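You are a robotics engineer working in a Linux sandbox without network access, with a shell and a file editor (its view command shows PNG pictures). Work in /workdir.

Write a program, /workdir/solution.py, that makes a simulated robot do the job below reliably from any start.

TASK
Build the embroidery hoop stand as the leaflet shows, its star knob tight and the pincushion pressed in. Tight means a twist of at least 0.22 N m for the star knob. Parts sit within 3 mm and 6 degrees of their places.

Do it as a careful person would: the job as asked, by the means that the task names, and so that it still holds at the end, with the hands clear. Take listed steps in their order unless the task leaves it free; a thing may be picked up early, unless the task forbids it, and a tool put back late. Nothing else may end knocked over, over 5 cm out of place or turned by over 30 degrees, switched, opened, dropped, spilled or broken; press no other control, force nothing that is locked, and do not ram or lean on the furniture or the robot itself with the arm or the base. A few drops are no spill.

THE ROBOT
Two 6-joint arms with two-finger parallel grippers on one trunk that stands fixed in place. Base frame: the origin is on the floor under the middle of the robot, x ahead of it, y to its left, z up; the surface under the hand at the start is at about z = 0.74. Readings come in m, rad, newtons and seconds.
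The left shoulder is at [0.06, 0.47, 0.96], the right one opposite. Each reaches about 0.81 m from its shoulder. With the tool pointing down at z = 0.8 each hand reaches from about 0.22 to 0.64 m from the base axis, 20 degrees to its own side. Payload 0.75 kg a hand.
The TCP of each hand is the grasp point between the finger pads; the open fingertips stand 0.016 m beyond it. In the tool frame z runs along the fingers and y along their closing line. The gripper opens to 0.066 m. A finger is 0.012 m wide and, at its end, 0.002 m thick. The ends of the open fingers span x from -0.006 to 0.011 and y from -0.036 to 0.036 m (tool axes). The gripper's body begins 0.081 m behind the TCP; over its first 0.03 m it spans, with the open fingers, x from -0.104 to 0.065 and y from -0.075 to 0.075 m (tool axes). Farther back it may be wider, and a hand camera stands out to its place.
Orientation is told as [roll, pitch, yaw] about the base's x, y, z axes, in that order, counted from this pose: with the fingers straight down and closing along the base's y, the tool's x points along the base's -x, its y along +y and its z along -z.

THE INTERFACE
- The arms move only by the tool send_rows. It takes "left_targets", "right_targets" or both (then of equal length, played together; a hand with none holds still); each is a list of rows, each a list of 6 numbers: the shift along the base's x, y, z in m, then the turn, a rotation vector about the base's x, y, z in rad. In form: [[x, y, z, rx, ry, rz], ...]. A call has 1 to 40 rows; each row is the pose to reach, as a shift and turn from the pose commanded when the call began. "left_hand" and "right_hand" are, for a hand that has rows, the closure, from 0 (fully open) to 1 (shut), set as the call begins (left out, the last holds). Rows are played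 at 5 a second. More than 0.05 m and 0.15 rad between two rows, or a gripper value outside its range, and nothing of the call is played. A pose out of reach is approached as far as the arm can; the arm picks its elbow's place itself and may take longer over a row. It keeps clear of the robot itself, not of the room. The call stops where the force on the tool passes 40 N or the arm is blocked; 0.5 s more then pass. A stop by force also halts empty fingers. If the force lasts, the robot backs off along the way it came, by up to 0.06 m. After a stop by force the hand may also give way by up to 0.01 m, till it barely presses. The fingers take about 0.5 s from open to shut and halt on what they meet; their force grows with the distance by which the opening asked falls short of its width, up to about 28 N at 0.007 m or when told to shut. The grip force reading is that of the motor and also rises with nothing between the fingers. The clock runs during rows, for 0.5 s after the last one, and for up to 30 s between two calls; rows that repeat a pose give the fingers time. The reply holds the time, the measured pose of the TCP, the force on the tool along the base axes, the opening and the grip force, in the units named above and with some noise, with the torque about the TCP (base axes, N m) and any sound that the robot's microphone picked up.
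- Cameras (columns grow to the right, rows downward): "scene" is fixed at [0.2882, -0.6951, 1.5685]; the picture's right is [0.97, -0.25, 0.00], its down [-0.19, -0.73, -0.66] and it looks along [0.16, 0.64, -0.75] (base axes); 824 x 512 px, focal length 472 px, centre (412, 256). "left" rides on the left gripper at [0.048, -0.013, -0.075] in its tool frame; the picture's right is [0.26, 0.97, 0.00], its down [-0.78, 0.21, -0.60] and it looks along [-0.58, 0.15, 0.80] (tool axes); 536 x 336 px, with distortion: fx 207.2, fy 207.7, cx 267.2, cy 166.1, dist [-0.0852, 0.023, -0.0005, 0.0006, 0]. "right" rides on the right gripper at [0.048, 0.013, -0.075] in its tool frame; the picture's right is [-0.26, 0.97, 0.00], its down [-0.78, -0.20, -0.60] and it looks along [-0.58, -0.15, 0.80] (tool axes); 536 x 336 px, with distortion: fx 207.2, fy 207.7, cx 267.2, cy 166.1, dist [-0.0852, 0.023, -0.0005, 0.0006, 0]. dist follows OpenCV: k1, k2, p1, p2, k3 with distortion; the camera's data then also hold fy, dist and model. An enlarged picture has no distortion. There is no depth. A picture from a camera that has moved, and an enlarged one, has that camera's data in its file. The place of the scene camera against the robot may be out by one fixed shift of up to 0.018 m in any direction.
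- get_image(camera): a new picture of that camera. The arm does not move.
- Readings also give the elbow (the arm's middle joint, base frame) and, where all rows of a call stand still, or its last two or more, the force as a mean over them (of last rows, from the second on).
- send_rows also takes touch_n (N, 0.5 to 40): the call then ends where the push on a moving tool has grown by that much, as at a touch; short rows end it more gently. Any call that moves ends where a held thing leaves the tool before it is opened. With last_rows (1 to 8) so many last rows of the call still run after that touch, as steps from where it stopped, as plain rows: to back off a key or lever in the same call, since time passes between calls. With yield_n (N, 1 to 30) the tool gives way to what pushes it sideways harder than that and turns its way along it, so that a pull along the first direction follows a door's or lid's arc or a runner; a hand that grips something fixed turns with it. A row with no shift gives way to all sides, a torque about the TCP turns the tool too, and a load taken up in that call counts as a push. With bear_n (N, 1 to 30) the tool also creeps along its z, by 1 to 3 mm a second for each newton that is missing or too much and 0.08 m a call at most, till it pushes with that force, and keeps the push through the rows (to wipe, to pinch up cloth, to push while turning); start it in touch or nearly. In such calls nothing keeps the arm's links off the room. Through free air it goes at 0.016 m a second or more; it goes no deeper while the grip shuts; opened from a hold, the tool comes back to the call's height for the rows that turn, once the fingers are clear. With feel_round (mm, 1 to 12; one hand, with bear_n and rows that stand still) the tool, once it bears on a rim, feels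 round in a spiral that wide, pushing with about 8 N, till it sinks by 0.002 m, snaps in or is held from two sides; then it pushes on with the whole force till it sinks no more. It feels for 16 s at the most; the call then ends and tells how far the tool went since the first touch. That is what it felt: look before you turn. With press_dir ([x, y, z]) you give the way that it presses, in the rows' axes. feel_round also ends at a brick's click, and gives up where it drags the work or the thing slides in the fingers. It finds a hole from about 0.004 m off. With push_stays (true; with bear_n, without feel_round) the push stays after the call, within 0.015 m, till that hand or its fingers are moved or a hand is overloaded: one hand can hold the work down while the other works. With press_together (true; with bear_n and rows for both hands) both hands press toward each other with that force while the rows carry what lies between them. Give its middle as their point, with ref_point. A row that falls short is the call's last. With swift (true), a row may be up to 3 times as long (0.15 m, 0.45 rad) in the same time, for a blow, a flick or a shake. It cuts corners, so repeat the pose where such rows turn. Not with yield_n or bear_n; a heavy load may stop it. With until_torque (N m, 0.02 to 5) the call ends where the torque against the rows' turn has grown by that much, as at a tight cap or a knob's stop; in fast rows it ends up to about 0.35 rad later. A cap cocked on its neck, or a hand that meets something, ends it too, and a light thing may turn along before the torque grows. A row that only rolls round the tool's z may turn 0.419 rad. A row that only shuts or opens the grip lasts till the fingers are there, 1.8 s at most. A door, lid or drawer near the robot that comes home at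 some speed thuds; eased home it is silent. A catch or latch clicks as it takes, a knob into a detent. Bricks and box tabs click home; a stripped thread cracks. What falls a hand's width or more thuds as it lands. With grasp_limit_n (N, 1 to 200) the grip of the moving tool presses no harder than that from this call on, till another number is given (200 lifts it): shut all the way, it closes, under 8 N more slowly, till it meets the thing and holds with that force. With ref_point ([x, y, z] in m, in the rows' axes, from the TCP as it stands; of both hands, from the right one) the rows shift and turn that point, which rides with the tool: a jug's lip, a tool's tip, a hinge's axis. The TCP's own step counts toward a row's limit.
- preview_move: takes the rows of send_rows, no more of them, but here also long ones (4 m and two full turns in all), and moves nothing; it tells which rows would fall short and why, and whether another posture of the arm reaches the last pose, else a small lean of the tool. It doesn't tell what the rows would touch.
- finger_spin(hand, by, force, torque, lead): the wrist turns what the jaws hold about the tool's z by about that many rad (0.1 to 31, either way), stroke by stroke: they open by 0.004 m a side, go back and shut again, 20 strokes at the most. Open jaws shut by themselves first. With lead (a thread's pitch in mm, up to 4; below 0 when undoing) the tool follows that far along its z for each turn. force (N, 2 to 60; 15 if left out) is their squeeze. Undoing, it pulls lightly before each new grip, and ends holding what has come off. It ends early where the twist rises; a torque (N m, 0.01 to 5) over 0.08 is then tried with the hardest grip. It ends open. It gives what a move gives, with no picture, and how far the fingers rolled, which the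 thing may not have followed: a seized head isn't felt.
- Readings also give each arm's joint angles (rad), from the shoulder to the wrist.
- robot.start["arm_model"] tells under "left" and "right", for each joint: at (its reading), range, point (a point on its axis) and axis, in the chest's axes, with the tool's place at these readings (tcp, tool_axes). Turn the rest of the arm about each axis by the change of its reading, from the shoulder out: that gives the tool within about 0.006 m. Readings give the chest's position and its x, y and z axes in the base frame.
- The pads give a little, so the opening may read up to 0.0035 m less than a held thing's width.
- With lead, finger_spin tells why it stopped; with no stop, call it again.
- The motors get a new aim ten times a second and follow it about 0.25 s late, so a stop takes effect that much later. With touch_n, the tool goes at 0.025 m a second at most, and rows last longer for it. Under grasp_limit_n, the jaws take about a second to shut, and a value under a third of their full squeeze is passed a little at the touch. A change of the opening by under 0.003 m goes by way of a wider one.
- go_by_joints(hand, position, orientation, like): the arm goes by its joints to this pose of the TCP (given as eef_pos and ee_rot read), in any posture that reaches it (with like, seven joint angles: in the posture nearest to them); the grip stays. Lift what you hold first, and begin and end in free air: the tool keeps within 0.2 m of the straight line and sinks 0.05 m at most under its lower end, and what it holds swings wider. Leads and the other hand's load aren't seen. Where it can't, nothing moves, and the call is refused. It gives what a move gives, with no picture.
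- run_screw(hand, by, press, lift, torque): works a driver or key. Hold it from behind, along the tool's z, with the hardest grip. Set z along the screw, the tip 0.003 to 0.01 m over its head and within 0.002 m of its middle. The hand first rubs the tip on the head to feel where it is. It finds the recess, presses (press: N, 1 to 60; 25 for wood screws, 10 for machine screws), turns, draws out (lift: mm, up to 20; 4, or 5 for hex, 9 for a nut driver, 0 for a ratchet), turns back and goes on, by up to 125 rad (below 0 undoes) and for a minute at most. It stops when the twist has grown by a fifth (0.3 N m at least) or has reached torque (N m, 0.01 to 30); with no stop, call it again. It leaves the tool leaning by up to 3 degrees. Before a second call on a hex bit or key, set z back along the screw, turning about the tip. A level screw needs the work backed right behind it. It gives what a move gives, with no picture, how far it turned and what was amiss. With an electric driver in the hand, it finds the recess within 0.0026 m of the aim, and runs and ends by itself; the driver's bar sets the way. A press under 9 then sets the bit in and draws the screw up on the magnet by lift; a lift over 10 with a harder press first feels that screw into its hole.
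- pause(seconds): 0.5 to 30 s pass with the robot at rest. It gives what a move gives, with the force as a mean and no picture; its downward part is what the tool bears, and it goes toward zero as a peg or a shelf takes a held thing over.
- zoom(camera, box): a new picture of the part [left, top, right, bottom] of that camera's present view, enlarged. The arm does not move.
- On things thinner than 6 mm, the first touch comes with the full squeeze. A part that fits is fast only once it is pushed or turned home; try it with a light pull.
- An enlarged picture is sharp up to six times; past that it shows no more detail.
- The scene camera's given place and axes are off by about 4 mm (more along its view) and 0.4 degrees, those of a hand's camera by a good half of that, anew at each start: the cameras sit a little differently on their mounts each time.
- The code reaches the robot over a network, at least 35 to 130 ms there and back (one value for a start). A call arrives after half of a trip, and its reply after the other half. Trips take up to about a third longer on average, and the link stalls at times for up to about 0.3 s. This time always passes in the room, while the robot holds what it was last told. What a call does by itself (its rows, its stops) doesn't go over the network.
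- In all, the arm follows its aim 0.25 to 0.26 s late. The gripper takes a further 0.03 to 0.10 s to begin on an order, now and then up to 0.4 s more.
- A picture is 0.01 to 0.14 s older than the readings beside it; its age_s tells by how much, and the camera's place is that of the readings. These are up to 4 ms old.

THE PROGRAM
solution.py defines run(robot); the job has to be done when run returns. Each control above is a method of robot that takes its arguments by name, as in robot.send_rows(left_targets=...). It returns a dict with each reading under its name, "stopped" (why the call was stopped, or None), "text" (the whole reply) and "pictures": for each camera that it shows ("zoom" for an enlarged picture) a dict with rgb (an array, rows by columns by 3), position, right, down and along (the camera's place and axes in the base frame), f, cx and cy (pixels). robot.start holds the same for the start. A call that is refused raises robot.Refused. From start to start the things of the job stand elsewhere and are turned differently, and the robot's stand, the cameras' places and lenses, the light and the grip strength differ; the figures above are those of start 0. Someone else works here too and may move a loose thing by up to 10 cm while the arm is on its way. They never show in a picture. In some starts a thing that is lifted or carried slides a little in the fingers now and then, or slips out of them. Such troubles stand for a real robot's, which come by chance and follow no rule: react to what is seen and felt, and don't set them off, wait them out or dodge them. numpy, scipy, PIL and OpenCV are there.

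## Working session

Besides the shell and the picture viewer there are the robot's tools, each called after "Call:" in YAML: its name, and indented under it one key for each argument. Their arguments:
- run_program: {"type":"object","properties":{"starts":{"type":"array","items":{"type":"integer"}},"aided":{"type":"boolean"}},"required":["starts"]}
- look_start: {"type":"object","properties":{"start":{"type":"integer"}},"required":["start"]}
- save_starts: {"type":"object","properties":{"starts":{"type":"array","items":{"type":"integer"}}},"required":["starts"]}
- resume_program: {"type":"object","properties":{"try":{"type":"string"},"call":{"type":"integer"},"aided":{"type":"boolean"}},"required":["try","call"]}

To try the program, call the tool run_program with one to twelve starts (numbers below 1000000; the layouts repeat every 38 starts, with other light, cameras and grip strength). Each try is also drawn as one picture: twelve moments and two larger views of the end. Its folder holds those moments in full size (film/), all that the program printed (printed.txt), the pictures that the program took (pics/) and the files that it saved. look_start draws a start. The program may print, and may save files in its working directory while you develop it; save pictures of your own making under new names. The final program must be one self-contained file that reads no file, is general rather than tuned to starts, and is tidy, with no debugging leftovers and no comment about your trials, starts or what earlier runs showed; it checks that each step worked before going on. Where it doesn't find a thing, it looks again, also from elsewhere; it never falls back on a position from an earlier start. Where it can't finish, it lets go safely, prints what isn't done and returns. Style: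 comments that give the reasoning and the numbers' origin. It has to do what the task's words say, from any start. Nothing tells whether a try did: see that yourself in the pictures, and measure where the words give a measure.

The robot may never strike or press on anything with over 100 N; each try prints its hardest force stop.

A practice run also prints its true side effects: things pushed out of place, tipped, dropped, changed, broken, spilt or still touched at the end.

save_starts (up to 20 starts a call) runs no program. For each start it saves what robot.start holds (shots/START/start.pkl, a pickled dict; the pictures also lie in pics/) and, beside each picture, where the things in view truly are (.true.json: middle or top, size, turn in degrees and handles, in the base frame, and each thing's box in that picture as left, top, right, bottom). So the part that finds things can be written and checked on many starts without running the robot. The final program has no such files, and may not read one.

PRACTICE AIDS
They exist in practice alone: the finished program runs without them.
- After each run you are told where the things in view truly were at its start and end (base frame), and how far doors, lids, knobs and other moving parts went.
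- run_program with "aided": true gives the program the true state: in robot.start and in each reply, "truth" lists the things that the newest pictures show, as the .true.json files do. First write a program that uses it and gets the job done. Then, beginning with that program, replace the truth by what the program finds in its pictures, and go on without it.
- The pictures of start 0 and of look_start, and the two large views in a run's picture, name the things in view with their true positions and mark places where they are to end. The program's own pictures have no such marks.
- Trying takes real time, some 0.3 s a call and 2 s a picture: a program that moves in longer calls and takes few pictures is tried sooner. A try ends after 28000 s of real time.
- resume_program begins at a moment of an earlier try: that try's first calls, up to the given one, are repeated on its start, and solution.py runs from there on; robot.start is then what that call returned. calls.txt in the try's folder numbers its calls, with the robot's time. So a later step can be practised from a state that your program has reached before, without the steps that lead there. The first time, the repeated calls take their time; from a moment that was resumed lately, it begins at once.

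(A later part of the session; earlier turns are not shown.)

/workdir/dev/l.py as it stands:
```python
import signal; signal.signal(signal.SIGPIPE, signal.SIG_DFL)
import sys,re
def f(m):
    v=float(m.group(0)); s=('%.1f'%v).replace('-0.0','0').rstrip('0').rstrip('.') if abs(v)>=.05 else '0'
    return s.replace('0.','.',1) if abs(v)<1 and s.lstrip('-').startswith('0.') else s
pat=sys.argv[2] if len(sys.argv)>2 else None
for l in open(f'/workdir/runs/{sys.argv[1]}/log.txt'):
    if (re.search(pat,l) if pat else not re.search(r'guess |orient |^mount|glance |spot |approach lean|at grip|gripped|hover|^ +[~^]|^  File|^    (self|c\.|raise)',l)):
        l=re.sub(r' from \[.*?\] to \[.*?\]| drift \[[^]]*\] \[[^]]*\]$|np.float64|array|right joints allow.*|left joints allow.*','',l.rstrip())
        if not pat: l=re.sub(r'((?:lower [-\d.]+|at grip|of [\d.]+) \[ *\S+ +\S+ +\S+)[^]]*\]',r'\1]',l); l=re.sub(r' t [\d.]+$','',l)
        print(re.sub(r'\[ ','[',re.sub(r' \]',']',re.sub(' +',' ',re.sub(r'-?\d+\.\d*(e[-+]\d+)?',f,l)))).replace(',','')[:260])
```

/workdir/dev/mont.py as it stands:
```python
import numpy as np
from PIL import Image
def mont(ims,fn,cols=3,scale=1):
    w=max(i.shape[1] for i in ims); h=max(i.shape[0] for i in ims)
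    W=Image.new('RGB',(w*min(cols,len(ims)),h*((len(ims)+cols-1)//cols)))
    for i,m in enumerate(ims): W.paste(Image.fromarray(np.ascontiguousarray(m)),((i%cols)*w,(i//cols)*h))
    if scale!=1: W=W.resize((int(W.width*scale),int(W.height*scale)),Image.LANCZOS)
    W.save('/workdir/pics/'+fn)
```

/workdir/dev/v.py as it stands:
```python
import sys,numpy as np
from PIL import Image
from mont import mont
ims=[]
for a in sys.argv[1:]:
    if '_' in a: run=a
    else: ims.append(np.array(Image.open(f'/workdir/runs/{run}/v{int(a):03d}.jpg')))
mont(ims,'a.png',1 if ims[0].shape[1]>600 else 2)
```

```bash
cd /workdir; cat src/e_hand.py src/f_cell.py
```

```text
# ---------------------------------------------------------------- one arm

class Trouble(Exception):
    """A step did not go as meant; the text says how."""


class Moved(Trouble):
    """A thing is not where it was."""

    def __init__(self, body):
        super().__init__(f"the {body.name} is not where it was")
        self.body = body


class Lost(Exception):
    """The job cannot go on; the text says why."""


OPEN = 0.066
TIPS = 16 * MM * EZ  # in the tool's axes
DOWN = np.diag([-1.0, 1, -1])  # the tool's axes at a reading of no turn
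SIGHT = unit(np.array([-0.3, 0, 1]))  # a hand camera's line of sight just clear of the fingertips, in tool axes
UPPER_ARM, FOREARM, WRIST = 0.30585, 0.3, 0.1997  # from arm_model
# Joints here are: waist, lean of the upper arm, bend of the elbow, and the wrist's
# roll, pitch and roll. The limits are arm_model's, less room for corrections; the
# pitch keeps clear of zero, where the two rolls would fall in line.
LOWEST = np.array([-2.0, -1.0, 0.39, -2.6, 0.17, -2.95])
HIGHEST = np.array([2.0, 1.405, 2.6, 2.6, 2.12, 2.95])
# Friction makes a moving joint trail its aim by this much (rad, from steps each way).
BAND = np.array([5.5, 12, 8.5, 2, 1.5, 5]) * 1e-3
STIFFNESS = np.array([150, 330, 300, 60, 140, 21])  # N m/rad, from the joints' give under pressing
ELBOW_CRANK = 0.1955  # rad between the upper arm and the line from shoulder to elbow, from arm_model
SHOULDER, ROLL = np.eye(6)[[1, 5]]
FINE = [1, 3, 4, 5]  # see approach()


def tool_pose(at, bearing, tilt=0.0):
    """The fingers down, then swung by tilt towards the bearing, with the camera on the near side."""
    return pose(turn(EZ * bearing) @ turn(-EY * tilt) @ DOWN, at)


def forearm_axes(waist, lean):
    return Rotation.from_euler("ZY", np.stack([waist, lean], -1)).as_matrix()


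class Hand(Body):
    """An arm with its gripper and camera. Its pose is the best guess of where the tool truly is."""

    def __init__(self, robot, side, pair):
        super().__init__(side, PALM, margin=3 * MM)
        self.robot, self.pair = robot, pair
        start = robot.start
        self.shoulder = np.add(start["chest position"], start["arm_model"][side]["point"][1])
        self.fingers = [(k, Body("finger", shape, parent=self, margin=(0.7 + i) * MM))
                        for k, shapes in FINGER_PIECES.items() for i, shape in enumerate(shapes)]
        self.tips = [body for k, body in self.fingers if body.shape is FINGER_PIECES[k][0]]
        self.held = self.grip = None
        self.errors, self.doubt = np.zeros(22), np.eye(22)  # see flaws()
        self.drift = np.eye(4)  # what the last look showed beyond those errors
        self.command = None
        self.note(start)
        self.told_mount = inverse(self.T) @ camera_pose(start["pictures"][side])
        self.camera = Body(side, local=self.told_mount, parent=self)

    @property
    def pieces(self):
        return [self] + [body for _, body in self.fingers]

    # Kinematics.

    def joints(self, T):
        """The joint angles for one tool pose or a stack of them, elbow up."""
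        wrist = T[..., :3, 3] - WRIST * T[..., :3, 2] - self.shoulder
        waist = np.arctan2(wrist[..., 1], wrist[..., 0])
        bend = np.arccos(np.clip((length(wrist) ** 2 - UPPER_ARM ** 2 - FOREARM ** 2)
                                 / (2 * UPPER_ARM * FOREARM), -1, 1))
        lean = np.arctan2(length(wrist[..., :2]), wrist[..., 2]) \
            - np.arctan2(FOREARM * np.sin(bend), UPPER_ARM + FOREARM * np.cos(bend))
        M = forearm_axes(waist, lean + bend).swapaxes(-1, -2) @ T[..., :3, :3]
        return np.stack([waist, lean, bend, np.arctan2(M[..., 1, 2], M[..., 0, 2]),
                         np.arccos(np.clip(M[..., 2, 2], -1, 1)), np.arctan2(M[..., 2, 1], -M[..., 2, 0])], -1)

    def links(self, q):
        """The places of shoulder, elbow and wrist."""
        upper, fore = (np.sin(a) * heading(q[..., 0]) + np.cos(a) * EZ for a in (q[..., 1:2], q[..., 1:2] + q[..., 2:3]))
        return self.shoulder, self.shoulder + UPPER_ARM * upper, self.shoulder + UPPER_ARM * upper + FOREARM * fore

    def tool(self, q):
        """The tool pose for one set of joint angles or a stack of them."""
        T = np.zeros(q.shape[:-1] + (4, 4)) + np.eye(4)
        T[..., :3, :3] = forearm_axes(q[..., 0], q[..., 1] + q[..., 2]) @ Rotation.from_euler("ZYZ", q[..., 3:]).as_matrix()
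        return shifted(T, self.links(q)[2] + WRIST * T[..., :3, 2])

    def jacobian(self, q, pivot=(0, 0, 0)):
        """How each joint shifts and turns a point given in the tool's axes."""
        T = self.tool(q + 1e-5 * np.eye(7)[:, :6]) @ pose(at=pivot)
        return np.array([twist_between(T[6], moved) for moved in T[:6]]).T * 1e5

    def strain(self, T):
        """For a stack of tool poses, a cost that grows towards the joints' limits and the trunk, and is infinite beyond."""
        q = self.joints_for(T)
        room = np.c_[np.minimum(q - LOWEST, HIGHEST - q), np.ones(len(q))]
        near = (room.min(1) > 0) & (T[:, 0, 3] - 0.13 * T[:, 0, 2].clip(0) < 0.31)
        if near.any():
            P = carry(self.tool(q[near]), gripper_skin(66)[::4, :3])
            room[near, 6] = TRUNK.distance(P.reshape(-1, 3)).reshape(len(P), -1).min(1) - 14 * MM
        cost = np.maximum(1 - room / [0.3, 0.12, 0.45, 0.6, 0.38, 0.2, 0.015], 0) ** 2 @ [1, 2, 2, 1, 2, 2, 3]
        return np.where(room.min(1) > 0, cost, np.inf)

    def raised(self, T, by):
        """Tool poses lifted by so much, and drawn in as far as the reach demands."""
        T = shifted(T, by * EZ)
        for _ in range(6):
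            q = self.joints_for(T)
            excess = (UPPER_ARM + FOREARM) * (np.cos(q[..., 2] / 2) - np.cos(LOWEST[2] / 2))
            if excess.max() < 0.5 * MM:
                break
            T[..., :3, 3] -= heading(q[..., 0]) * np.maximum(excess, 0)[..., None]
        return T

    def viewing(self, target, bearing, tilt, distance):
        """The tool pose whose camera has the target in plain sight at this distance."""
        R = tool_pose(0, bearing, tilt)[:3, :3]
        return pose(R, target - R @ (self.camera.local[:3, 3] + distance * SIGHT))

    # From the readings to the true pose.

    def flaws(self, q, errors):
        """The stand's pose, the joints' misreadings at q, and the tool's seat on the wrist.

        The 22 errors count in their typical sizes. A joint misreads by its zero
        and by its give under the weight that it bears.
        """
        _, lean, bend, roll, pitch, _ = np.moveaxis(q, -1, 0)
        out, up = np.sin(lean + bend), np.cos(lean + bend)
        give = errors[17:] * DEG
        misreading = errors[:6] * 2 * DEG + np.stack([
            0 * out, give[0] * np.sin(lean) + give[1] * out, give[2] * out,
            give[3] * out * np.sin(roll) * np.sin(pitch),
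            give[4] * (up * np.sin(pitch) + out * np.cos(roll) * np.cos(pitch)), 0 * out], -1)
        stand = nudged(pose(at=self.shoulder), np.r_[errors[6:11], 0] * spread(14, 0.5, 0, 8)) @ pose(at=-self.shoulder)
        return stand, misreading, nudged(np.eye(4), errors[11:17] * spread(4, 1))

    @property
    def root(self):
        """Where the shoulder truly is."""
        return carry(self.flaws(self.q, self.errors)[0], self.shoulder)

    def truly(self, q, errors):
        stand, misreading, seat = self.flaws(q, errors)
        return stand @ self.tool(q + misreading) @ seat

    def joints_for(self, T):
        """The joints' readings at which the tool truly is at T (or at each of a stack)."""
        stand, _, seat = self.flaws(self.q, self.errors)
        q = self.joints(inverse(stand) @ T @ inverse(seat @ self.drift))
        return q - self.flaws(q - self.flaws(q, self.errors)[1], self.errors)[1]

    def effects(self, q):
        T = self.truly(q, self.errors)
        return np.array([twist_between(T, self.truly(q, self.errors + step)) for step in np.eye(22) / 100]).T * 100

    def learn(self, q, seen, covariance):
        """One Kalman step on the errors; what they leave unexplained is about 0.7 mm and 0.2 degrees."""
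        A = self.effects(q)
        gain = self.doubt @ A.T @ np.linalg.inv(A @ self.doubt @ A.T + covariance + np.diag(spread(0.7, 0.2) ** 2))
        self.errors = self.errors + gain @ twist_between(self.truly(q, self.errors), seen)
        self.doubt = self.doubt - gain @ A @ self.doubt

    def uncertainty(self, q):
        A = self.effects(q)
        return np.sqrt(np.diag(A @ self.doubt @ A.T) + spread(1.2, 0.35) ** 2)

    def pose_at(self, q):
        return self.truly(q, self.errors) @ self.drift

    def stand_at(self, q):
        self.q, self.local = q, self.pose_at(q)

    def place_at(self, read):
        """Angles are read in steps of 0.1 degree and places in steps of 0.1 mm: take both together."""
        steps = spread(0.1, 0.1)
        A = np.vstack([self.jacobian(self.angles) / steps[:, None], np.eye(6) / steps[3]])
        lack = np.r_[twist_between(self.tool(self.angles), read) / steps, np.zeros(6)]
        self.stand_at(self.angles + np.linalg.lstsq(A, lack, rcond=None)[0])

    def believe(self):
        """Keep the pose that a fit has just given this hand."""
        self.drift = inverse(self.truly(self.q, self.errors)) @ self.local

    def note(self, reply):
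        self.reply = reply
        self.width = float(np.clip(reply[self.name + "_gripper_width"], 0, OPEN))
        for k, finger in self.fingers:
            finger.local = pose(at=EY * k * self.width / 2)
        waist, lean, _, bend, roll, pitch, spin = reply[self.name + "_joint angles"]
        k = -np.sign(self.shoulder[1])  # the left arm counts like a mirror image of the right
        self.angles = np.array([k * waist, lean + ELBOW_CRANK, bend - ELBOW_CRANK, k * roll, pitch, k * spin])
        axes = Rotation.from_euler("xyz", reply[self.name + "_ee_rot"]).as_matrix() @ DOWN
        self.place_at(pose(axes, reply[self.name + "_eef_pos"]))

    # Moving.

    def aim(self, q, way=0):
        """The command that brings the joints to q against friction, and against their sag (rad, from steps each way)."""
        return self.tool(q + BAND * way - [0, 0.0065 + 0.02 * np.sin(q[1]), 0.01, 0, 0, 0])

    def anchor(self):
        """Rows count from the commanded pose, which is not told: command a known one, right here."""
        self.command = self.aim(self.q)
        try:
            self.note(self.robot.go_by_joints(
                hand=self.name, position=self.command[:3, 3].tolist(), like=self.reply[self.name + "_joint angles"],
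                orientation=Rotation.from_matrix(self.command[:3, :3] @ DOWN).as_euler("xyz").tolist()))
        except self.robot.Refused:
            #D log('anchor refused', traceback.format_exc()[-200:])
            self.command = self.tool(self.q)  # which it is after most stops

    def send(self, commands, may_stop=False, **options):
        """Play the commands, and tell whether the robot stopped them, as it may if so allowed."""
        if self.command is None:
            self.anchor()
        rows, last = [], self.command
        for T in commands:
            twist = twist_between(last, T)
            n = int(max(length(twist[:3]) / 0.048, length(twist[3:]) / 0.145)) + 1
            rows += [nudged(last, twist * (i + 1) / n) for i in range(n)]
            last = T
        while rows:
            twists = (twist_between(self.command, T) for T in rows[:40])
            batch = [twist.tolist() for twist in itertools.takewhile(lambda twist: length(twist[3:]) < 2.95, twists)]
            self.note(self.robot.send_rows(**{self.name + "_targets": batch}, **options))
            self.command, rows, stopped = rows[len(batch) - 1], rows[len(batch):], self.reply["stopped"]
            #D dump('sent', self.name, self.joints(self.command), self.q, self.angles, self.reply[self.name + '_wrist_force'], self.reply[self.name + '_torque'], self.reply['stopped'], options); told(self.reply) and log('   TOLD', told(self.reply))
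            if stopped or "bear_n" in options:  # the robot then resets the commands of both arms
                for hand in self.pair:
                    hand.command = None
            if self.held and not self.holds():
                raise Trouble(f"the {self.held.name} has slipped out of the fingers")
            if stopped and not may_stop:
                raise Trouble(f"the {self.name} arm stopped: {stopped}")
            if stopped:
                return True
        return False

    def drive(self, path, **options):
        """Take the joints along the path and let them settle; then slacken their aims, or they would creep on."""
        commands, last, way = [], self.q, 0
        for q in path:
            way = np.clip(way + (q - last) / 1e-3, -1, 1)
            commands.append(self.aim(q, way))
            last = q
        if last[2] < 0.1 or abs(last[5]) > 3.08:
            raise Trouble(f"the {self.name} arm does not reach there")
        self.send(commands + commands[-1:] * 2 + [self.aim(last)], **options)
        if np.abs(self.q - last).max() > 0.12:  # far more than friction and load account for
            self.command = None
            raise Trouble(f"the {self.name} arm does not get there")

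    def follow(self, path, **options):
        self.drive(self.joints_for(np.array(path)), **options)

    def line(self, T, step=10 * MM, **options):
        """Move straight to T, by about step a row and slowest at the end."""
        twist = twist_between(self.T, T)
        n = int(max(length(twist[:3]), 0.15 * length(twist[3:])) / step) + 2
        self.follow([nudged(self.T, twist * (1 - left ** 1.3)) for left in np.linspace(1, 0, n + 1)[1:]], **options)

    def rise(self, by, step=10 * MM, **options):
        self.line(self.raised(self.T, by), step, **options)

    def by_wrist(self, q, pivot):
        """Joint angles that put the pivot where q does while waist and elbow stay as they are, and the lean that costs."""
        J, step = self.jacobian(q, pivot), self.q - q
        step[FINE] -= np.linalg.solve(J[[0, 1, 2, 5]][:, FINE], (J @ step)[[0, 1, 2, 5]])
        return q + step, length((J @ step)[3:])

    def approach(self, T, pivot=(0, 0, 0), beyond=0.0, lift=5 * MM):
        """Come down on T from just above it, and go on beyond; the pivot (tool's axes) lands within about 0.6 mm.

        The big joints stick and then jump by millimetres, the wrist hardly does. So
        waist and elbow stay stuck, the wrist aims, and the shoulder alone goes down.
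        """
        ideal = self.joints_for(T)
        up = SHOULDER / self.jacobian(ideal, pivot)[2, 1]
        for tries_left in (2, 1, 0):
            q, lean = self.by_wrist(ideal, pivot)
            clear = self.q + SHOULDER * min((q + lift * up - self.q)[1], 0)
            if lean < 0.8 * DEG or not tries_left:
                break
            if (self.T - T)[2, 3] < 1.5 * MM:
                self.drive([self.q + lift * up])
            self.line(self.pose_at(ideal + lift * up))
        #D log('       approach lean %.2f after %d' % (lean / DEG, 2 - tries_left))
        q = ideal + (q - ideal) * min(2 * DEG / lean, 1)
        top = (clear - q)[1] / up[1]
        self.drive([clear] + [q + height * up for height in (top, *np.linspace(top, -beyond, int((top + beyond) / (3 * MM)) + 2))])
        return q - beyond * up

    def wriggle(self, q, pivot, radius):
        """Keep bearing down as at q, while the wrist rubs the pivot round in a spiral."""
        steer = np.linalg.inv(self.jacobian(q, pivot)[[0, 1, 5], 3:])
        sizes = np.interp(np.arange(15), [0, 10, 14], [0.3, 1, 0])
        self.drive([q] + [q + np.r_[0, 0, 0, steer @ (size * (radius * heading(1.1 * k) + 1.5 * DEG * np.sin(1.7 * k) * EZ))]
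                          for k, size in enumerate(sizes)])

    def feel_round(self):
        self.send([self.aim(self.q)] * 2, may_stop=True, bear_n=4, feel_round=4, press_dir=[0, 0, -1])

    def pressing(self, q, force):
        """The command that presses the fingers straight down at q; a mere shift would also push sideways."""
        give = -force * self.jacobian(q, TIPS)[2] / STIFFNESS
        return self.aim(q + give, np.clip(give / 2e-3, -1, 1))

    def push(self, force):
        self.send([self.pressing(self.q, force * min(k / 6, 1)) for k in range(1, 12)], may_stop=True)
        #D log('     push %d' % force, self.reply[self.name + '_wrist_force'], self.reply['stopped'], self.T[:3, 3] / MM)
        self.drive([self.q])

    def twist(self, q, by, force):
        """Turn clockwise from q while bearing down."""
        self.send([self.pressing(q + roll * ROLL, force) for roll in np.linspace(0, by, int(by / 0.14) + 2)[1:]])

    def torque(self):
        """What resists a clockwise turn, the wrist's own friction included."""
        return -self.tool(self.q)[:3, 2] @ self.reply[self.name + "_torque"]

    def holds(self):
        return self.width > self.grip.width / 4

    def set_jaws(self, width):
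        self.send([self.aim(self.q)] * 2, **self.jaws(width))

    def jaws(self, width):
        """The option that opens the jaws so far as a move begins."""
        return {self.name + "_hand": float(np.clip(1 - width / OPEN, 0, 1))}


# ---------------------------------------------------------------- two arms among things

@functools.lru_cache(None)
def gripper_skin(width):
    """Points all over the gripper (opening in mm), each with the clearance that it needs."""
    inside = grid(*[np.arange(a + 3 * MM, b, 14 * MM) for a, b in zip(PALM.low, PALM.high)])
    depth = -PALM.distance(inside)
    points = np.vstack([shape.points + EY * k * width / 2 * MM for k in (1, -1) for shape in FINGER_PIECES[k]]
                       + [PALM.points, inside[(depth > 0) & (depth < 14 * MM)]])
    size = np.select([points[:, 2:] > 0, points[:, 2:] > -40 * MM], [3 * MM, 7 * MM], 14 * MM)
    points = points[np.unique(np.c_[(points / size).round(), size], axis=0, return_index=True)[1]]
    z, x0, x1, _, y = FINGER[0]
    points = np.vstack([points, grid([x0, x1], [-width / 2 - y, width / 2 + y], [z]) * MM])
    return np.c_[points, np.interp(points[:, 2] / MM, [-80, -15, 14], [8, 2, 0.5]) * MM]


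# Balls of about 45 mm radius that cover the gripper, for keeping the arms apart.
GRIPPER_BALLS = np.array([(0, 25, -15), (0, -25, -15), (10, 50, -85), (10, -50, -85), (35, 0, -85),
                          (-70, 0, -110), (0, 0, -140)]) * MM


class Cell:
    """The two hands, the fixed camera and the things whose places are known."""

    def __init__(self, robot):
        self.robot = robot
        self.hands = []
        self.hands += [Hand(robot, side, self.hands) for side in ("left", "right")]
        self.scene = Body("scene", local=camera_pose(robot.start["pictures"]["scene"]))
        self.things, self.no_go = [], []
        self.astray = []  # a thing that is being looked for and what it carries, where they last were

    def other(self, hand):
        return self.hands[hand is self.hands[0]]

    @property
    def blockers(self):
        return self.things + self.hands[0].pieces + self.hands[1].pieces

    def snap(self, camera, points=None):
        """An enlarged picture that frames the points, or the camera's whole view."""
        lens = self.robot.start["pictures"][camera.name]
        size = np.array(lens["rgb"].shape[1::-1])
        middle, half = size / 2, size / 2
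        if points is not None:
            Q = carry(inverse(camera.T), points)
            xy = Q[:, :2] / np.maximum(Q[:, 2:], 5 * MM)
            r2 = np.minimum((xy ** 2).sum(1, keepdims=True), 3)
            k1, k2 = lens.get("dist", (0, 0))[:2]
            uv = np.clip(lens["f"] * xy * (1 + k1 * r2 + k2 * r2 ** 2) + [lens["cx"], lens["cy"]], 0, size)
            half = size / 2 * np.clip(1.15 * (np.ptp(uv, axis=0) / size).max(), 1 / 6, 1)
            middle = np.clip((uv.min(0) + uv.max(0)) / 2, half, size - half)
        box = [int(round(v)) for v in (*(middle - half), *(middle + half))]
        return View(self.robot.zoom(camera=camera.name, box=box)["pictures"]["zoom"], camera)

    def keep(self, view):
        """Make the view independent of where the arms go next."""
        for hand in self.hands:
            for piece in hand.pieces[view.camera is hand.camera:]:
                view.cover(piece.points)
            shoulder, elbow, wrist = hand.links(hand.q)
            limbs = [(shoulder - 0.2 * EZ, shoulder, 0.09), (shoulder, elbow, 0.055), (elbow, wrist, 0.045)]
            for a, b, radius in limbs if view.camera is not hand.camera else ():
                ball = radius * unit(grid(*[(-1, 0, 1)] * 3))
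                view.cover(np.vstack([a + ball, b + ball]))
        if view.camera.parent:
            view.camera = Body(view.camera.name, local=view.camera.local, parent=Body("hand", local=view.camera.parent.T))
        return view

    def all(self, name):
        return [body for body in self.things if body.name == name]

    def family(self, root):
        """A thing, followed by all that it carries."""
        return [root] + [body for body in self.things if root in body.chain()[1:]]

    def standing(self, *but):
        """The things that no hand holds."""
        return [body for body in self.things if not set(body.chain()) & {*but, *self.hands}]

    def skin(self, hand):
        skin = gripper_skin(round(hand.width / MM))
        if hand.held is None:
            return skin
        load = carry(hand.held.local, hand.held.shape.points[::2])
        return np.vstack([skin, np.c_[load, np.zeros(len(load))]])

    def clearance(self, tools, skin, bodies):
        """For each of a stack of tool poses, the room to spare round the skin (20 mm at most)."""
        P = carry(tools, skin[:, :3]).reshape(-1, 3)
        x, y, z = P.T.copy()
        room, least, most = z - TABLE_Z, P.min(0), P.max(0)
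        for body in bodies + self.no_go + self.astray:
            points = body.points
            low, high = points.min(0) - 25 * MM, points.max(0) + 25 * MM
            if (low < most).all() and (high > least).all():
                near = np.flatnonzero((z < high[2]) & (x > low[0]) & (x < high[0]) & (y > low[1]) & (y < high[1]))
                room[near] = np.minimum(room[near], body.distance(P[near]))
        return np.minimum((room.reshape(len(tools), -1) - skin[:, 3]).min(1), 20 * MM)

    def balls(self, hand, T):
        shoulder, elbow, wrist = hand.links(hand.joints(T))
        balls = [np.linspace(shoulder, elbow, 7), np.linspace(elbow, wrist, 7), carry(T, GRIPPER_BALLS)]
        if hand.held:
            shape = hand.held.shape
            core = shape.centre + (shape.points[::12] - shape.centre) * max(1 - 35 * MM / shape.radius, 0)
            balls.append(carry(T @ hand.held.local, core))
        return np.vstack(balls)

    def arms_apart(self, hand, T, other_T=None):
        other = self.other(hand)
        theirs = self.balls(other, other.T if other_T is None else other_T)
        return length(self.balls(hand, T)[:, None] - theirs).min() - 90 * MM

    def leeway(self, hand, route):
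        """Below zero if the route comes within 20 mm of the other arm, unless the hand is that near already."""
        return min(self.arms_apart(hand, tool) for tool in route) - min(20 * MM, self.arms_apart(hand, hand.T) - 5 * MM)

    def route(self, hand, T):
        """Poses that lead up, across above the tallest thing, and down to T."""
        skin = self.skin(hand)[:, :3]
        ceiling = max([TABLE_Z + 0.1] + [body.points[:, 2].max() for body in self.standing() + self.astray]) + 22 * MM

        def climb(tool):
            lack = max(ceiling - (skin @ tool[2, :3]).min() - tool[2, 3], 0)
            return [hand.raised(tool, lift) for lift in np.linspace(0, lack, int(np.ceil(lack / 0.03)) + 1)]

        def across(a, b):
            # Rows may shift 0.05 m and turn 0.15 rad; the joints' shares can add up.
            swivel = 10 * length(twist_between(hand.tool(a), hand.tool(a + (b - a) / 10))[3:])
            n = int(max(np.abs(b - a)[:3].max() / 0.09, swivel / 0.13)) + 1
            return [climb(hand.truly(q, hand.errors))[-1] for q in np.linspace(a, b, n + 1)[1:]]

        up, down = climb(hand.T), climb(T)[::-1]
        a, b = hand.joints_for(up[-1]), hand.joints_for(down[0])
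        direct = up[1:] + across(a, b)[:-1] + down
        if self.leeway(hand, direct) > 0:
            return direct
        # Else the waist swings only while the arm is drawn in.
        drawn_in, reaching = sorted((a, b), key=lambda q: length((hand.tool(q)[:3, 3] - hand.shoulder)[:2]))
        corner = np.r_[reaching[0], drawn_in[1:]]
        return max(direct, up[1:] + across(a, corner) + across(corner, b)[:-1] + down, key=lambda way: self.leeway(hand, way))

    def travel(self, hand, T, **options):
        if self.leeway(hand, self.route(hand, T)) < 0:
            self.retire(self.other(hand))
        self.fly(hand, self.route(hand, T), **options)

    def fly(self, hand, route, **options):
        hand.drift = np.eye(4)
        hand.follow(route, **options)

    def retire(self, hand):
        """Draw the hand back towards its own shoulder, out of the other's way."""
        waist = np.clip(hand.q[0], -0.7, 0.7)
        T = tool_pose(hand.shoulder + 0.24 * heading(waist) + 0.03 * EZ, waist - np.clip(hand.q[5], -1, 1), 0.2)
        self.fly(hand, self.route(hand, T))

    def unblock_scene(self, hand, points):
        """Fold the arm up where it hides the fewest of the points from the fixed camera."""
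        eye, out = self.scene.T[:3, 3], np.sign(hand.shoulder[1])
        sights = unit(points - eye)

        def cost(T):
            aside = length(np.cross((self.balls(hand, T) - eye)[:, None], sights)).min(0)
            return (aside < 55 * MM).mean() + 0.01 * abs(hand.joints(T)[0])

        self.travel(hand, min((hand.tool(np.array([out * waist, lean, 1.55 - lean, 0, 1.4, 0]))
                               for waist in (0, 0.6, 1.2, 1.8) for lean in (-0.5, -0.2, 0.05)), key=cost))
```

```bash
cd /workdir; cat src/g_evidence.py src/c_parts.py; cat dev/lk.py dev/lie.py dev/e12.py
```

```text
# ---------------------------------------------------------------- searching the table

# Mean and spread of each paint in View's channels, with a green board as white and the
# brighter parts of the picture as brightness 0.
PAINTS = {
    "wood": ((-0.1, 0.25, 0.20), (0.35, 0.04, 0.05)), "green": ((0.05, 0, 0), (0.3, 0.04, 0.04)),
    "dark": ((-0.7, 0.26, 0.05), (0.35, 0.09, 0.07)), "black": ((-0.7, 0.03, -0.07), (0.35, 0.06, 0.05)),
    "red": ((-0.45, 1.1, -0.09), (0.5, 0.2, 0.07)), "rose": ((-0.4, 0.85, -0.23), (0.5, 0.2, 0.08)),
    "brass": ((-0.1, 0.28, 0.5), (0.6, 0.09, 0.12)),
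}
TABLE_HUE = np.array([0.31, 0.2])
# How far from upright a thing can come to rest (degrees); the others look alike upside down.
STEEPEST = {"board": 0, "base": 0, "inner hoop": 25, "outer hoop": 25,
            "knob": 180, "pincushion": 180, "dark arm": 180, "pale arm": 180}


def paint_maps(views, casts):
    """For each view, how like each paint its pixels are, at half size.

    Exposure differs from picture to picture and the colour cast from camera to
    camera; both are read off the work area, which is mostly bare table.
    casts keeps each camera's first one, as closer views may show no table.
    """
    colours = []
    for view in views:
        uv = view.project(AREA)[0]
        uv = uv[view.holds(uv)].astype(int)
        colours.append(np.vstack([view.image[uv[:, 1], uv[:, 0]], view.image[50::100, 50::200].reshape(-1, 3)]))
    for view, own in zip(views, colours):
        hues = np.vstack([c for v, c in zip(views, colours) if v.camera.name == view.camera.name])[:, 1:]
        cast = np.median(hues[np.argsort(length(hues - TABLE_HUE - 0.03))[:len(hues) // 3]], 0) - TABLE_HUE
        cast = casts.setdefault(view.camera.name, cast)
        image = cv2.pyrDown(view.image) - np.r_[np.percentile(own[:, 0], 70), cast].astype(np.float32)
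        yield [np.exp(-0.5 * (((image - mean) / width) ** 2).sum(2)) for mean, width in np.float32(list(PAINTS.values()))]


class Evidence:
    """What the views show between two corners of the table, gathered in cells above it.

    A cell holds the edge that the views see through it, as a quadratic form of
    its direction, and the paints. Only where a thing really is do the views
    agree, and any pose of a shape can be rated by looking up a few cells.
    """

    def __init__(self, views, casts, low, high, cell=3 * MM):
        self.low, self.cell = np.r_[low[:2], TABLE_Z], cell
        axes = [np.arange(a, b, cell) for a, b in zip(self.low, np.maximum(high, [-1, -1, TABLE_Z + 0.062]))]
        self.size = np.array([len(axis) for axis in axes])
        self.columns = grid(axes[0], axes[1], [TABLE_Z])
        self.floor = np.full(len(self.columns), TABLE_Z)
        sums = np.zeros((len(self.columns), self.size[2], 7 + len(PAINTS)), np.float32)
        i, j = np.triu_indices(3)
        for view, paints in zip(views, paint_maps(views, casts)):
            uv, depth = view.project(self.columns + 20 * MM * EZ)
            seen = np.flatnonzero((np.abs(uv / view.size - 0.5) < 0.55).all(1) & (view.f / depth > 330))
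            for live in np.array_split(seen, len(seen) // 5000 + 1) if len(seen) else ():
                level = int(np.clip(np.log2(0.6 * cell * view.f / np.median(depth[live])) + 0.5, 0, 5))
                at = view.project(self.columns[live, None] + (axes[2] - TABLE_Z)[:, None] * EZ)[0]
                R, slant = view.camera.T[:3, :3], (uv[live] - view.c) / view.f
                a, b = ((R[:, k] - slant[:, k:k + 1] * R[:, 2]).astype(np.float32) for k in (0, 1))
                norm = np.where(i == j, -2, -4).astype(np.float32) / (a * a + b * b).sum(1, keepdims=True)
                forms = np.stack([a[:, i] * a[:, j] - b[:, i] * b[:, j], a[:, i] * b[:, j] + b[:, i] * a[:, j]], 1)
                layers = [sample(view.field(level), at / 2 ** level) @ (forms * norm[:, None])]
                layers += [sample(paint, at / 2) for paint in paints] + [np.ones(at.shape[:2], np.float32)]
                sums[live] += np.dstack(layers) * view.holds(at)[..., None]
        sums += np.r_[0.1 * (i == j), [0.05] * len(PAINTS), 0.5].astype(np.float32)  # an unseen cell may hold anything
        sums /= sums[..., -1:].copy()
        self.edges, self.paints = np.split(sums.reshape(-1, sums.shape[2]), [6], 1)

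    def index(self, P):
        cells = np.clip((P - self.low) / self.cell + 0.5, 0, self.size - 1).astype(np.int32)
        return (cells[..., 0] * self.size[1] + cells[..., 1]) * self.size[2] + cells[..., 2]

    def explain(self, body):
        """Take out what a known thing accounts for; a slab becomes a floor for others."""
        around = grid(*[(-self.cell, 0, self.cell)] * 3)
        edges = carry(body.T, np.vstack([body.shape.sharp[:, :3], body.shape.points]))
        self.edges[self.index(edges[:, None] + around)] = 0
        paint = self.paints[:, list(PAINTS).index(body.shape.sketch[1][0])]
        if body.name in SLABS:
            within = -body.distance(self.columns + 8 * MM * EZ)
            self.floor[within > 3 * MM] = TABLE_Z + SLABS[body.name] * MM
            paint[np.repeat(within > -5 * MM, self.size[2])] *= 0.3 if body.name == "base" else 0
        else:
            paint[self.index(body.points[:, None] + around)] = 0

    def painted(self, shape, R, at):
        """How much of the shape's paint there is within it, and how much round it, at each pose."""
        _, paints, spots = shape.sketch
        side = (R[..., 2, 2] < -0.4).astype(int)
        paint = np.array([list(PAINTS).index(name) for name in paints])[side, None]
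        likeness = self.paints[self.index(spots[side] @ R.swapaxes(-1, -2) + at[..., None, :]), paint]
        return likeness[..., :32].mean(-1), likeness[..., 32:].mean(-1)

    def edged(self, P, along):
        i, j = np.triu_indices(3)
        along = along.astype(np.float32)
        return np.einsum("npk,npk->np", self.edges[self.index(P)], along[..., i] * along[..., j]).clip(-0.05, 0.5).mean(1)

    def brink(self):
        """The table's front edge, where the wood begins, as (x at y = 0, slope)."""
        lines, y = grid(np.arange(0.2, 0.42, 2 * MM), np.arange(-0.2, 0.2, 0.005)), np.arange(-0.45, 0.45, 0.01)
        P = (lines[:, :1] + lines[:, 1:] * y)[..., None] * EX + y[:, None] * EY + TABLE_Z * EZ
        wood = [self.paints[self.index(P + k * 12 * MM * EX), list(PAINTS).index("wood")].mean(1) for k in (1, -1)]
        return lines[np.argmax(self.edged(P, 0 * P + EY) * (wood[0] - wood[1]).clip(0))]

    def spin(self, body):
        """Turn a nearly round thing about its axis until its lugs, lobes or clamp are where they are seen."""
        lines = body.shape.sharp
        poses = np.array([body.T @ upright(0, angle) for angle in np.arange(0, 360, 2) * DEG])
        turned = poses[:, :3, :3].swapaxes(1, 2)
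        P = lines[:, :3] @ turned + poses[:, None, :3, 3]
        merit = self.edged(P, lines[:, 3:6] @ turned)
        if body.name == "outer hoop":
            clamp = length(lines[:, :2]) > 86 * MM
            merit += 0.3 * self.paints[self.index(P[:, clamp]), list(PAINTS).index("brass")].mean(1)
        body.local = poses[merit.argmax()]

    def rate(self, shape, R, at, lines):
        """The merits and places of the shape, turned by each R and put at each place, or on the floor above that."""
        turned = R.swapaxes(1, 2)
        P = lines[:, :3] @ turned + at[:, None]
        lift = ((self.floor[self.index(P) // self.size[2]] - P[..., 2]).max(1, keepdims=True) + shape.low[2]).clip(0) * EZ
        within, around = self.painted(shape, R, at + lift)
        return self.edged(P + lift[:, None], lines[:, 3:6] @ turned) * (0.03 + np.maximum(within - 0.6 * around, 0)), at + lift

    def guesses(self, name, count, perched=False):
        """The likeliest poses of the named thing, on the floor or perched on others; best first and unlike each other."""
        shape, steepest = SHAPES[name], max(STEEPEST.get(name, 90), 75 * perched) * DEG
        lines, rng = shape.sketch[0], np.random.default_rng(0)
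        tilts = np.minimum(np.r_[np.zeros(1500), rng.uniform(0, steepest, 3000), [np.pi / 2] * 500], steepest)
        spins = rng.uniform(0, 2 * np.pi, (2, len(tilts)))
        turns = Rotation.from_euler("ZXZ", np.c_[spins[0], tilts, spins[1]]).as_matrix()
        turns = turns[(np.ptp(turns[:, 2] @ lines[:, :3].T, axis=1) < 0.055) | (tilts == 0) | perched]  # else it would fall
        # Each try puts some edge point of the shape at a cell that holds an edge and some of its paint.
        paint = self.paints[:, list(PAINTS).index(shape.sketch[1][0])]
        lure = (np.sqrt(np.einsum("nk,nk->n", self.edges, self.edges)) * (paint + 0.02) ** 2).reshape(len(self.columns), -1)
        lure = (lure if perched else lure.max(1, keepdims=True)).astype(float) + 1e-9
        R = turns[rng.integers(len(turns), size=40000)]
        column, layer = np.divmod(rng.choice(lure.size, len(R), p=lure.ravel() / lure.sum()), lure.shape[1])
        at = self.columns[column] + self.cell * layer[:, None] * EZ \
            - np.einsum("nij,nj->ni", R, lines[rng.integers(len(lines), size=len(R)), :3])
        at[:, 2] *= perched
        merit = np.concatenate([self.rate(shape, R[k:k + 2000], at[k:k + 2000], lines)[0] for k in range(0, len(R), 2000)])
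        # The best then climb by random steps, in the end rated by all their edges.
        for keep, step in ((1500, 6), (500, 5), (200, 4), (200, 2.5), (60, 2), (60, 1)):
            best = np.argsort(-merit)[:keep]
            R, at = R[best], at[best]
            lines = lines if keep > 100 else np.vstack([lines, shape.sharp[::2, :6]])
            merit = self.rate(shape, R, at, lines)[0]
            for k in range(16):
                swivel = rng.normal(size=(keep, 3)) * [steepest > 0, steepest > 0, 1] * 0.6 * step * MM / shape.radius
                new_R = Rotation.from_rotvec(swivel).as_matrix() @ R
                new_at = at + rng.normal(size=(keep, 3)) * 0.6 * step * MM + (R - new_R) @ shape.centre
                if k % 4 == 0:
                    spin = np.pi if k == 0 else rng.uniform(0, 2 * np.pi, (keep, 1))
                    new_R, new_at = R @ Rotation.from_rotvec(spin * EZ).as_matrix(), at
                new = self.rate(shape, new_R, new_at, lines)[0]
                better = new > merit
                R[better], at[better], merit[better] = new_R[better], new_at[better], new[better]
            merit = merit * self._novelty((at + R @ shape.centre)[:, :2], merit)
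        found, places = [], self.rate(shape, R, at, lines)[1]
        for k in np.argsort(-merit):
            body = Body(name, shape, pose(R[k], places[k]))
            #D body.merit = merit[k]
            if len(found) < count and all(other.distance(body.points).max() > 1.5 * self.cell for other in found):
                found.append(body)
        return found

    @staticmethod
    def _novelty(places, merit):
        """Marks down tries that have many better ones at the same place, so that other places stay in the race."""
        ahead = ((cdist(places, places) < 15 * MM) & (merit > merit[:, None])).sum(1)
        return 1 / (1 + 3 * ahead / len(merit))


# ---------------------------------------------------------------- the kit and the gripper
# All sizes are in mm, measured from enlarged pictures. A part's origin is the
# middle of its underside, with z up as it sits in the finished stand.

POST, PIN, SOCKET = (-35, 0), (82, 42), (82, -38)  # places on the base
LEG_CIRCLE = 60  # radius on which the four legs stand
SLABS = {"board": 16, "base": 24}  # what other things can lie on, and how high
TENONS = {"leg": 11, "pincushion": 10}  # what can stand in a hole, and how deep
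HOMES = {"leg": [(x, -60) for x in (-90, -30, 30, 90)], "pincushion": [(0, 55)]}  # those holes, in the legs' board
PEGS = [(-30, -120), (90, -120)]  # spare pegs on that board


def base_shape():
    return (Shape(3).box((-115, 115), (-75, 75), (2.6, 24), "wood")  # the slab stands on low feet
            .box((-44, -26), (-6, 6), (24, 71.2), "steel")
            .box((-43, -27), (-5, 5), (71.2, 73), "steel")
            .rod(3.85, 73, 91.2, "steel", at=POST, bevel=(0, 1))
            .rod(2.7, 24, 54, "brass", at=PIN, bevel=(0, 1))
            .rod(6.5, 12, 24, None, at=SOCKET).done())


def cross_arm_shape(paint, notch, web, slot):
    shape = Shape(2.5).box((-76, 76), (-16, 16), (0, 14), paint).box((-16.45, 16.45), (-16, 16), notch, None)
    shape.box((-slot[0], slot[0]), (-slot[1], slot[1]), web, None)
    for x in (-LEG_CIRCLE, LEG_CIRCLE):
        shape.rod(4.3, 0, 14, None, at=(x, 0))
    return shape.done()


def inner_hoop_shape():
    shape = Shape(3).rod(76, 3, 17, "wood", bore=69, bevel=(0, 1.5)).rod(80.5, 0, 3, "wood", bore=69)
    for k in (1, -1):
        shape.box((50 * k, 72 * k), (-10, 10), (0, 12), "wood").rod(4.7, 0, 12, None, at=(k * LEG_CIRCLE, 0))
        shape.box((-10, 10), (50 * k, 72 * k), (0, 12), "wood").rod(4.7, 0, 12, None, at=(0, k * LEG_CIRCLE))
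    return shape.done()


def outer_hoop_shape():
    shape = Shape(3).rod(83, 0, 13.7, "dark", bore=76.8)
    for k in (1, -1):
        shape.box((5.2 * k, 10.8 * k), (-94, -81), (2.3, 11.5), "brass")
    thumb_screw = [(x, -89.7 + 4.5 * np.cos(a), 7 + 4.5 * np.sin(a))
                   for x in (-24, -14) for a in np.arange(6) * 60 * DEG]
    return shape.hull(thumb_screw, "brass").done()


def knob_shape():
    return (Shape(1.5).lathe([(0, 6), (18, 6), (18, 20), (0, 20)], "black", lobes=1.3)
            .lathe([(0, 20), (18, 20), (7, 22), (0, 22)], "black", lobes=1.3, smooth=True)
            .rod(18.4, 5.6, 6, "black").rod(8.8, 0, 5.6, "black").done())


def cushion_shape():
    dome = [(20.2 * np.cos(a), 28.4 + 15.3 * np.sin(a)) for a in np.arange(-12, 90, 10) * DEG]
    return (Shape(2, rough=0.4).rod(5.9, 0, 10, "wood", bevel=(1, 0)).rod(19.6, 10, 25.3, "wood", bevel=(2.4, 0))
            .lathe([(0, dome[0][1]), *dome, (0, 43.7)], "red", smooth=True).done())


def spool_shape():
    return (Shape(1.5).rod(13.3, 0, 2.9, "wood", bore=3.5).rod(10, 2.9, 37.1, "rose", bore=3.5)
            .rod(12.65, 5.2, 34.8, "rose", bore=3.5).rod(13.3, 37.1, 40, "wood", bore=3.5).done())


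def leg_shape():
    return (Shape(1.5).rod(4, 0, 11, "wood", bevel=(1, 0)).rod(7, 11, 82, "wood")
            .rod(4, 82, 92, "wood", bevel=(0, 1)).done())


SHAPES = {
    "base": base_shape(),
    "board": Shape(5).box((-120, 120), (-150, 150), (0, 16), "green").done(),
    "peg": Shape(2).rod(3.2, 16, 29, "wood").done(),
    "spool": spool_shape(),
    "pincushion": cushion_shape(),
    "column": Shape(2).rod(20.8, 0, 36, "dark", bore=11.1).done(),
    "dark arm": cross_arm_shape("dark", notch=(7, 14), web=(0, 7), slot=(9.45, 6.45)),
    "pale arm": cross_arm_shape("wood", notch=(0, 7), web=(7, 14), slot=(6.45, 9.45)),
    "washer": Shape(1.5).rod(13.6, 0, 6, "brass", bore=4.25).done(),
    "knob": knob_shape(),
    "leg": leg_shape(),
    "inner hoop": inner_hoop_shape(),
    "outer hoop": outer_hoop_shape(),
}


def finger_shape(side, sections):
    """A piece of a finger, in the tool's axes, from sections (z, x from, x to, y from, y to)."""
    corners = [(x, side * y, z) for z, x0, x1, y0, y1 in sections for x in (x0, x1) for y in (y0, y1)]
    return Shape(2).hull(corners, "black")


FINGER = [(16, -1.27, 8.27, 0, 2), (-15, -11.6, 15.15, 2.65, 13.5), (-35, -18, 20, 4, 22),
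          (-42, -21, 28, 5, 24), (-52, -22, 28, 5, 25), (-58, -17, 21, 6, 25), (-72, -17, 21, 6, 25)]
FINGER_PIECES = {side: [finger_shape(side, FINGER[a:b]).done() for a, b in ((0, 2), (1, 3), (2, 6), (5, 7))]
                 for side in (1, -1)}


def palm_shape():
    shape = Shape(6).box((-18, 23), (-75, 75), (-93, -71), "black").box((-24, 26), (-75, 75), (-98, -93), "black")
    shape.box((-36, 33), (-35, 35), (-215, -90), "black")
    camera, bracket = [(23, -83), (49, -94), (64, -83), (55, -72)], [(-100, -97), (-111, -119), (-68, -140), (-36, -125)]
    for outline, half_width in ((camera, 24), (bracket, 30)):
        shape.hull([(x, y, z) for x, z in outline for y in (-half_width, half_width)], "black")
    return shape.done()


PALM = palm_shape()
# What the robot keeps its grippers off, as preview_move tells: the beam between the shoulders, and the arms' feet.
TRUNK = (Shape(300).box((-200, 170), (-620, 620), (600, 840), "black")
         .rod(105, 600, 905, "black", at=(60, 470)).rod(105, 600, 905, "black", at=(60, -470)))


"""Saved look_for views."""
from common import *
class Off(Builder):
    def __init__(s): s.hands=[]; s.no_go=[]; s.done={}; s.holes=[]
def load(run,n):
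    d=pickle.load(open(f'/workdir/runs/{run}/look{n:02d}.pkl','rb')); c=Off(); c.casts=d['casts']
    c.things=[Body(k,SHAPES[k],T) for k,T in d['things']]; c.astray=[Body(k,SHAPES[k],T) for k,T in d['astray']]; views=[]
    for png,f,cc,name,T,cov in d['views']:
        v=View(dict(rgb=cv2.imdecode(png,1),f=f,cx=cc[0],cy=cc[1]),Body(name,local=T)); v.covered=np.unpackbits(cov)[:v.covered.size].reshape(v.covered.shape); views.append(v)
    return c,views,d
def pic(v,bodies=(),size=(400,250)):
    m=(255*(v.rgb/255.)**.7).astype('uint8')
    for b in bodies:
        for u,w in v.project(carry(b.T,b.shape.sharp[::3,:3]))[0]: cv2.circle(m,(int(u),int(w)),1,(0,255,0),-1)
    if v.camera.T[2,1]>0: m=m[::-1,::-1]
    return cv2.resize(m,size,interpolation=cv2.INTER_AREA)
if __name__=='__main__':
    rows=[]
    for a in sys.argv[2:]:
        s,n=a.split(':'); c,views,d=load(f'{sys.argv[1]}_start{s}',int(n)); rows.append(np.hstack([pic(v) for v in (views*4)[:4]]))
    cv2.imwrite('/workdir/pics/a.png',np.vstack(rows)[...,::-1])
"""Planner coverage for parts lying on their sides at random places."""
from t import *
def staged(st,upto):
    c=mk(st); full=list(STEPS)
    STEPS[:]=full[:full.index(upto)] or ['spool']
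    try: c.build()
    finally: STEPS[:]=full
    if upto=='spool': c.done={}
    return c
def lay(c,p,rng,tilt):
    for _ in range(999):
        R=turn(EZ*rng.uniform(0,6.28))@turn(EX*tilt*DEG); Q=p.shape.points@R.T
        at=np.array([rng.uniform(.3,.66),rng.uniform(-.42,.3),0])
        for fl in (0,.016,.024):
            T=pose(R,at-R@p.shape.centre*[1,1,0]+EZ*(TABLE_Z+fl-Q[:,2].min())); p.parent=None; p.local=T
            if min(b.distance(p.points).min() for b in c.standing(p)+c.no_go)>-.0003 and c.on_table(p.points).min()>0 and (fl==0 or min(b.distance([[*p.centre[:2],TABLE_Z+fl-.003]])[0] for b in c.standing(p))<0): return fl
if __name__=='__main__':
  step=sys.argv[1].replace('_',' '); tilt=float(sys.argv[2]); rng=np.random.default_rng(1)
  for st in map(int,sys.argv[3:]):
    c=staged(st,step); p,seat=c.next_leg() if step in LEGS else (c.the(step),c.seat(step)); out=[]
    for k in range(8):
        fl=lay(c,p,rng,tilt); t=time.time(); m=c.plan(p,seat)
        gap=min(gaps(p.shape,shifted(p.T,3*MM*EZ)[None],b)[0] for b in c.standing(p) if not (b.name in SLABS and SLABS[b.name]*MM<=fl+1e-4))
        out.append('%.0f,%.0f,%.0f gap%.0f:%s'%(p.centre[0]*100,p.centre[1]*100,fl*1000,gap*1000,'INF(src %.0f)'%c.options(p)[0].min() if m.cost==np.inf else '%s%.0f/%.0f%s'%(m.hand.name[0],tilt_of(m.grip.hold@pose(DOWN))/DEG,m.cost,'*'*(m.seat is not seat))))
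    print(step,st,' | '.join(out),flush=True)
LIMIT=2900
def run(robot):
    c=Dropper(Spy(robot)); log(time.strftime('%T')); c.robot.limit=LIMIT
    try:
        with slot(5): c.take_stock()
        c.build(); log('BUILT')
    except (Lost,Trouble) as e: log('GAVE UP',repr(e),c.undone[:1])
    except Exception: log('FAILED',traceback.format_exc()[-900:])
    c.robot.limit=1e9; c.stand_down()
    if not c.undone: verdict(c)
    log('END',c.robot.t,'calls',c.robot.calls,'pics',c.robot.n,'cpu %.0f'%time.process_time(),time.strftime('%T'),'mem',resource.getrusage(0).ru_maxrss//1024)
class Dropper(Builder):
    def __init__(s,r):
        super().__init__(r); g=s.rng=np.random.default_rng(int(1e7*abs(sum(r.start['left_eef_pos'])+sum(r.start['right_wrist_force']))))
        s.pending=[g.choice(['spool','pincushion','column']),g.choice(['dark arm','pale arm','washer','knob','knob']),'leg','leg',g.choice(['inner hoop','outer hoop'])]; s.skip=g.integers(4); log('DROPS',s.pending,s.skip)
    def fly(s,hand,route,**o):
        p=hand.held
        if p and p.name in s.pending and (p.name!='leg' or sum(k in s.done for k in LEGS)>=s.skip):
            s.pending.remove(p.name); k=min(int(len(route)*s.rng.uniform(.25,1.1))+1,len(route))
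            if p.name=='leg': s.skip=min(s.skip+1,3)
            super().fly(hand,route[:k],**o); log('DROP',p.name,'%d/%d'%(k,len(route)),p.centre,'t',s.robot.t)
            hand.set_jaws(hand.width+6*MM); hand.set_jaws(0); route=route[k:] or route[-1:]
        super().fly(hand,route,**o)
```

```bash
cd /workdir; python dev/l.py 025_start45 . | grep -v "orient\|guess" | tail -32 | cut -c1-260; python dev/v.py 025_start45 53 54
```

```text
 peck 17.2 [-.5 -.1 12.2] F [3.1 -4.4 -.1] w 26.9 t 642.6
v45 watch off [-.6 .1 12.2 0 .7 0] sup [.8 .7 .8 .8] slid .2
 sink 0 [-1.2 .5 6] F [-.3 -.2 -2.2] w 26.9 t 644.9
 sink 0 [-.9 -.3 1.8] F [3.7 -6.6 .7] w 26.9 t 646.7
v46 watch WIDE off [-.8 0 -.2 .8 -.5 0] sup [.7 .7 .8 .7] slid .1
== carry knob cost 1.2 right tilt 30 gates call 340 t 649.4
v47 glance knob [74.6 190.5 74.6 190.5] drift [-.5 0 -1 0 .1 0] moved [1 -.1 2.1 -.5 -1.2 -.2]
 approach lean .3 after 0
 at grip [.3 .7 .5 -.1 .2 -.2] open 59
 gripped 36.1 of 37 [.2 1.2 .7 0 .3 -.3] t 662.2
DROP knob 17/22 [.4 0 .9] t 673.2
TROUBLE the knob has slipped out of the fingers t 675.6
 LOOK 4 truth [([.4 0 .8] 90)] base diff [([-11.3 -2 1.9])]
 look_for knob [.4 0 .8] .1 5 (([393.3 -22.1 783.9]) (.6) (88.7))
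 LOOK 5 truth [([.4 0 .8] 90)] base diff [([-11.3 -2 1.9])]
 look_for knob [.4 0 .8] .1 5 (([393.1 -21.7  783.5]) (.5) (88.9))
 LOOK 6 truth [([.4 0 .8] 90)] base diff [([-11.3 -2 1.9])]
 look_for knob [.4 0 .8] .2 5 (([393.2 -21.1 783]) (.7) (88.9))
 LOOK 7 truth [([.4 0 .8] 90)] base diff [([-11.3 -2 1.9])]
 look_for knob [.4 0 .8] .1 5 (([393.7 -21 783.6]) (.6) (90.5))
v51== carry knob cost 7 left tilt 70 gates call 423 t 833.2
v52 glance knob [67.4 193.2 67.4 193.2] drift [.7 0 -.6 0 -.1 0] moved [-1.7 .1 1.5 -3.5 .8 .4]
 approach lean .1 after 0
 at grip [-.7 1 -.7 .2 .2 .2] open 47
 gripped 36.1 of 37 [-.9 .7 -.6 0 .3 .2] t 850
 spot 2.2 [0 -.2 .1]
v53 watch WIDE off [.1 -1.8 15.7 -3.4 1 0] sup [.3 .5 .7 .7] slid .4
 hover [-1.4 -.8 8.6] F [-.8 1.5 -.9] w 36.1 t 868
v54 watch off [-1 -1.2 9.7 4.5 -3.1 0] sup [.3 .4 .7 .7] slid .6
TROUBLE the knob is not where it was t 868
GAVE UP Lost('no hand gets the knob to its place') ['knob']
END 915.9 calls 447 pics 172 cpu 147 01:29:24 mem 581
```

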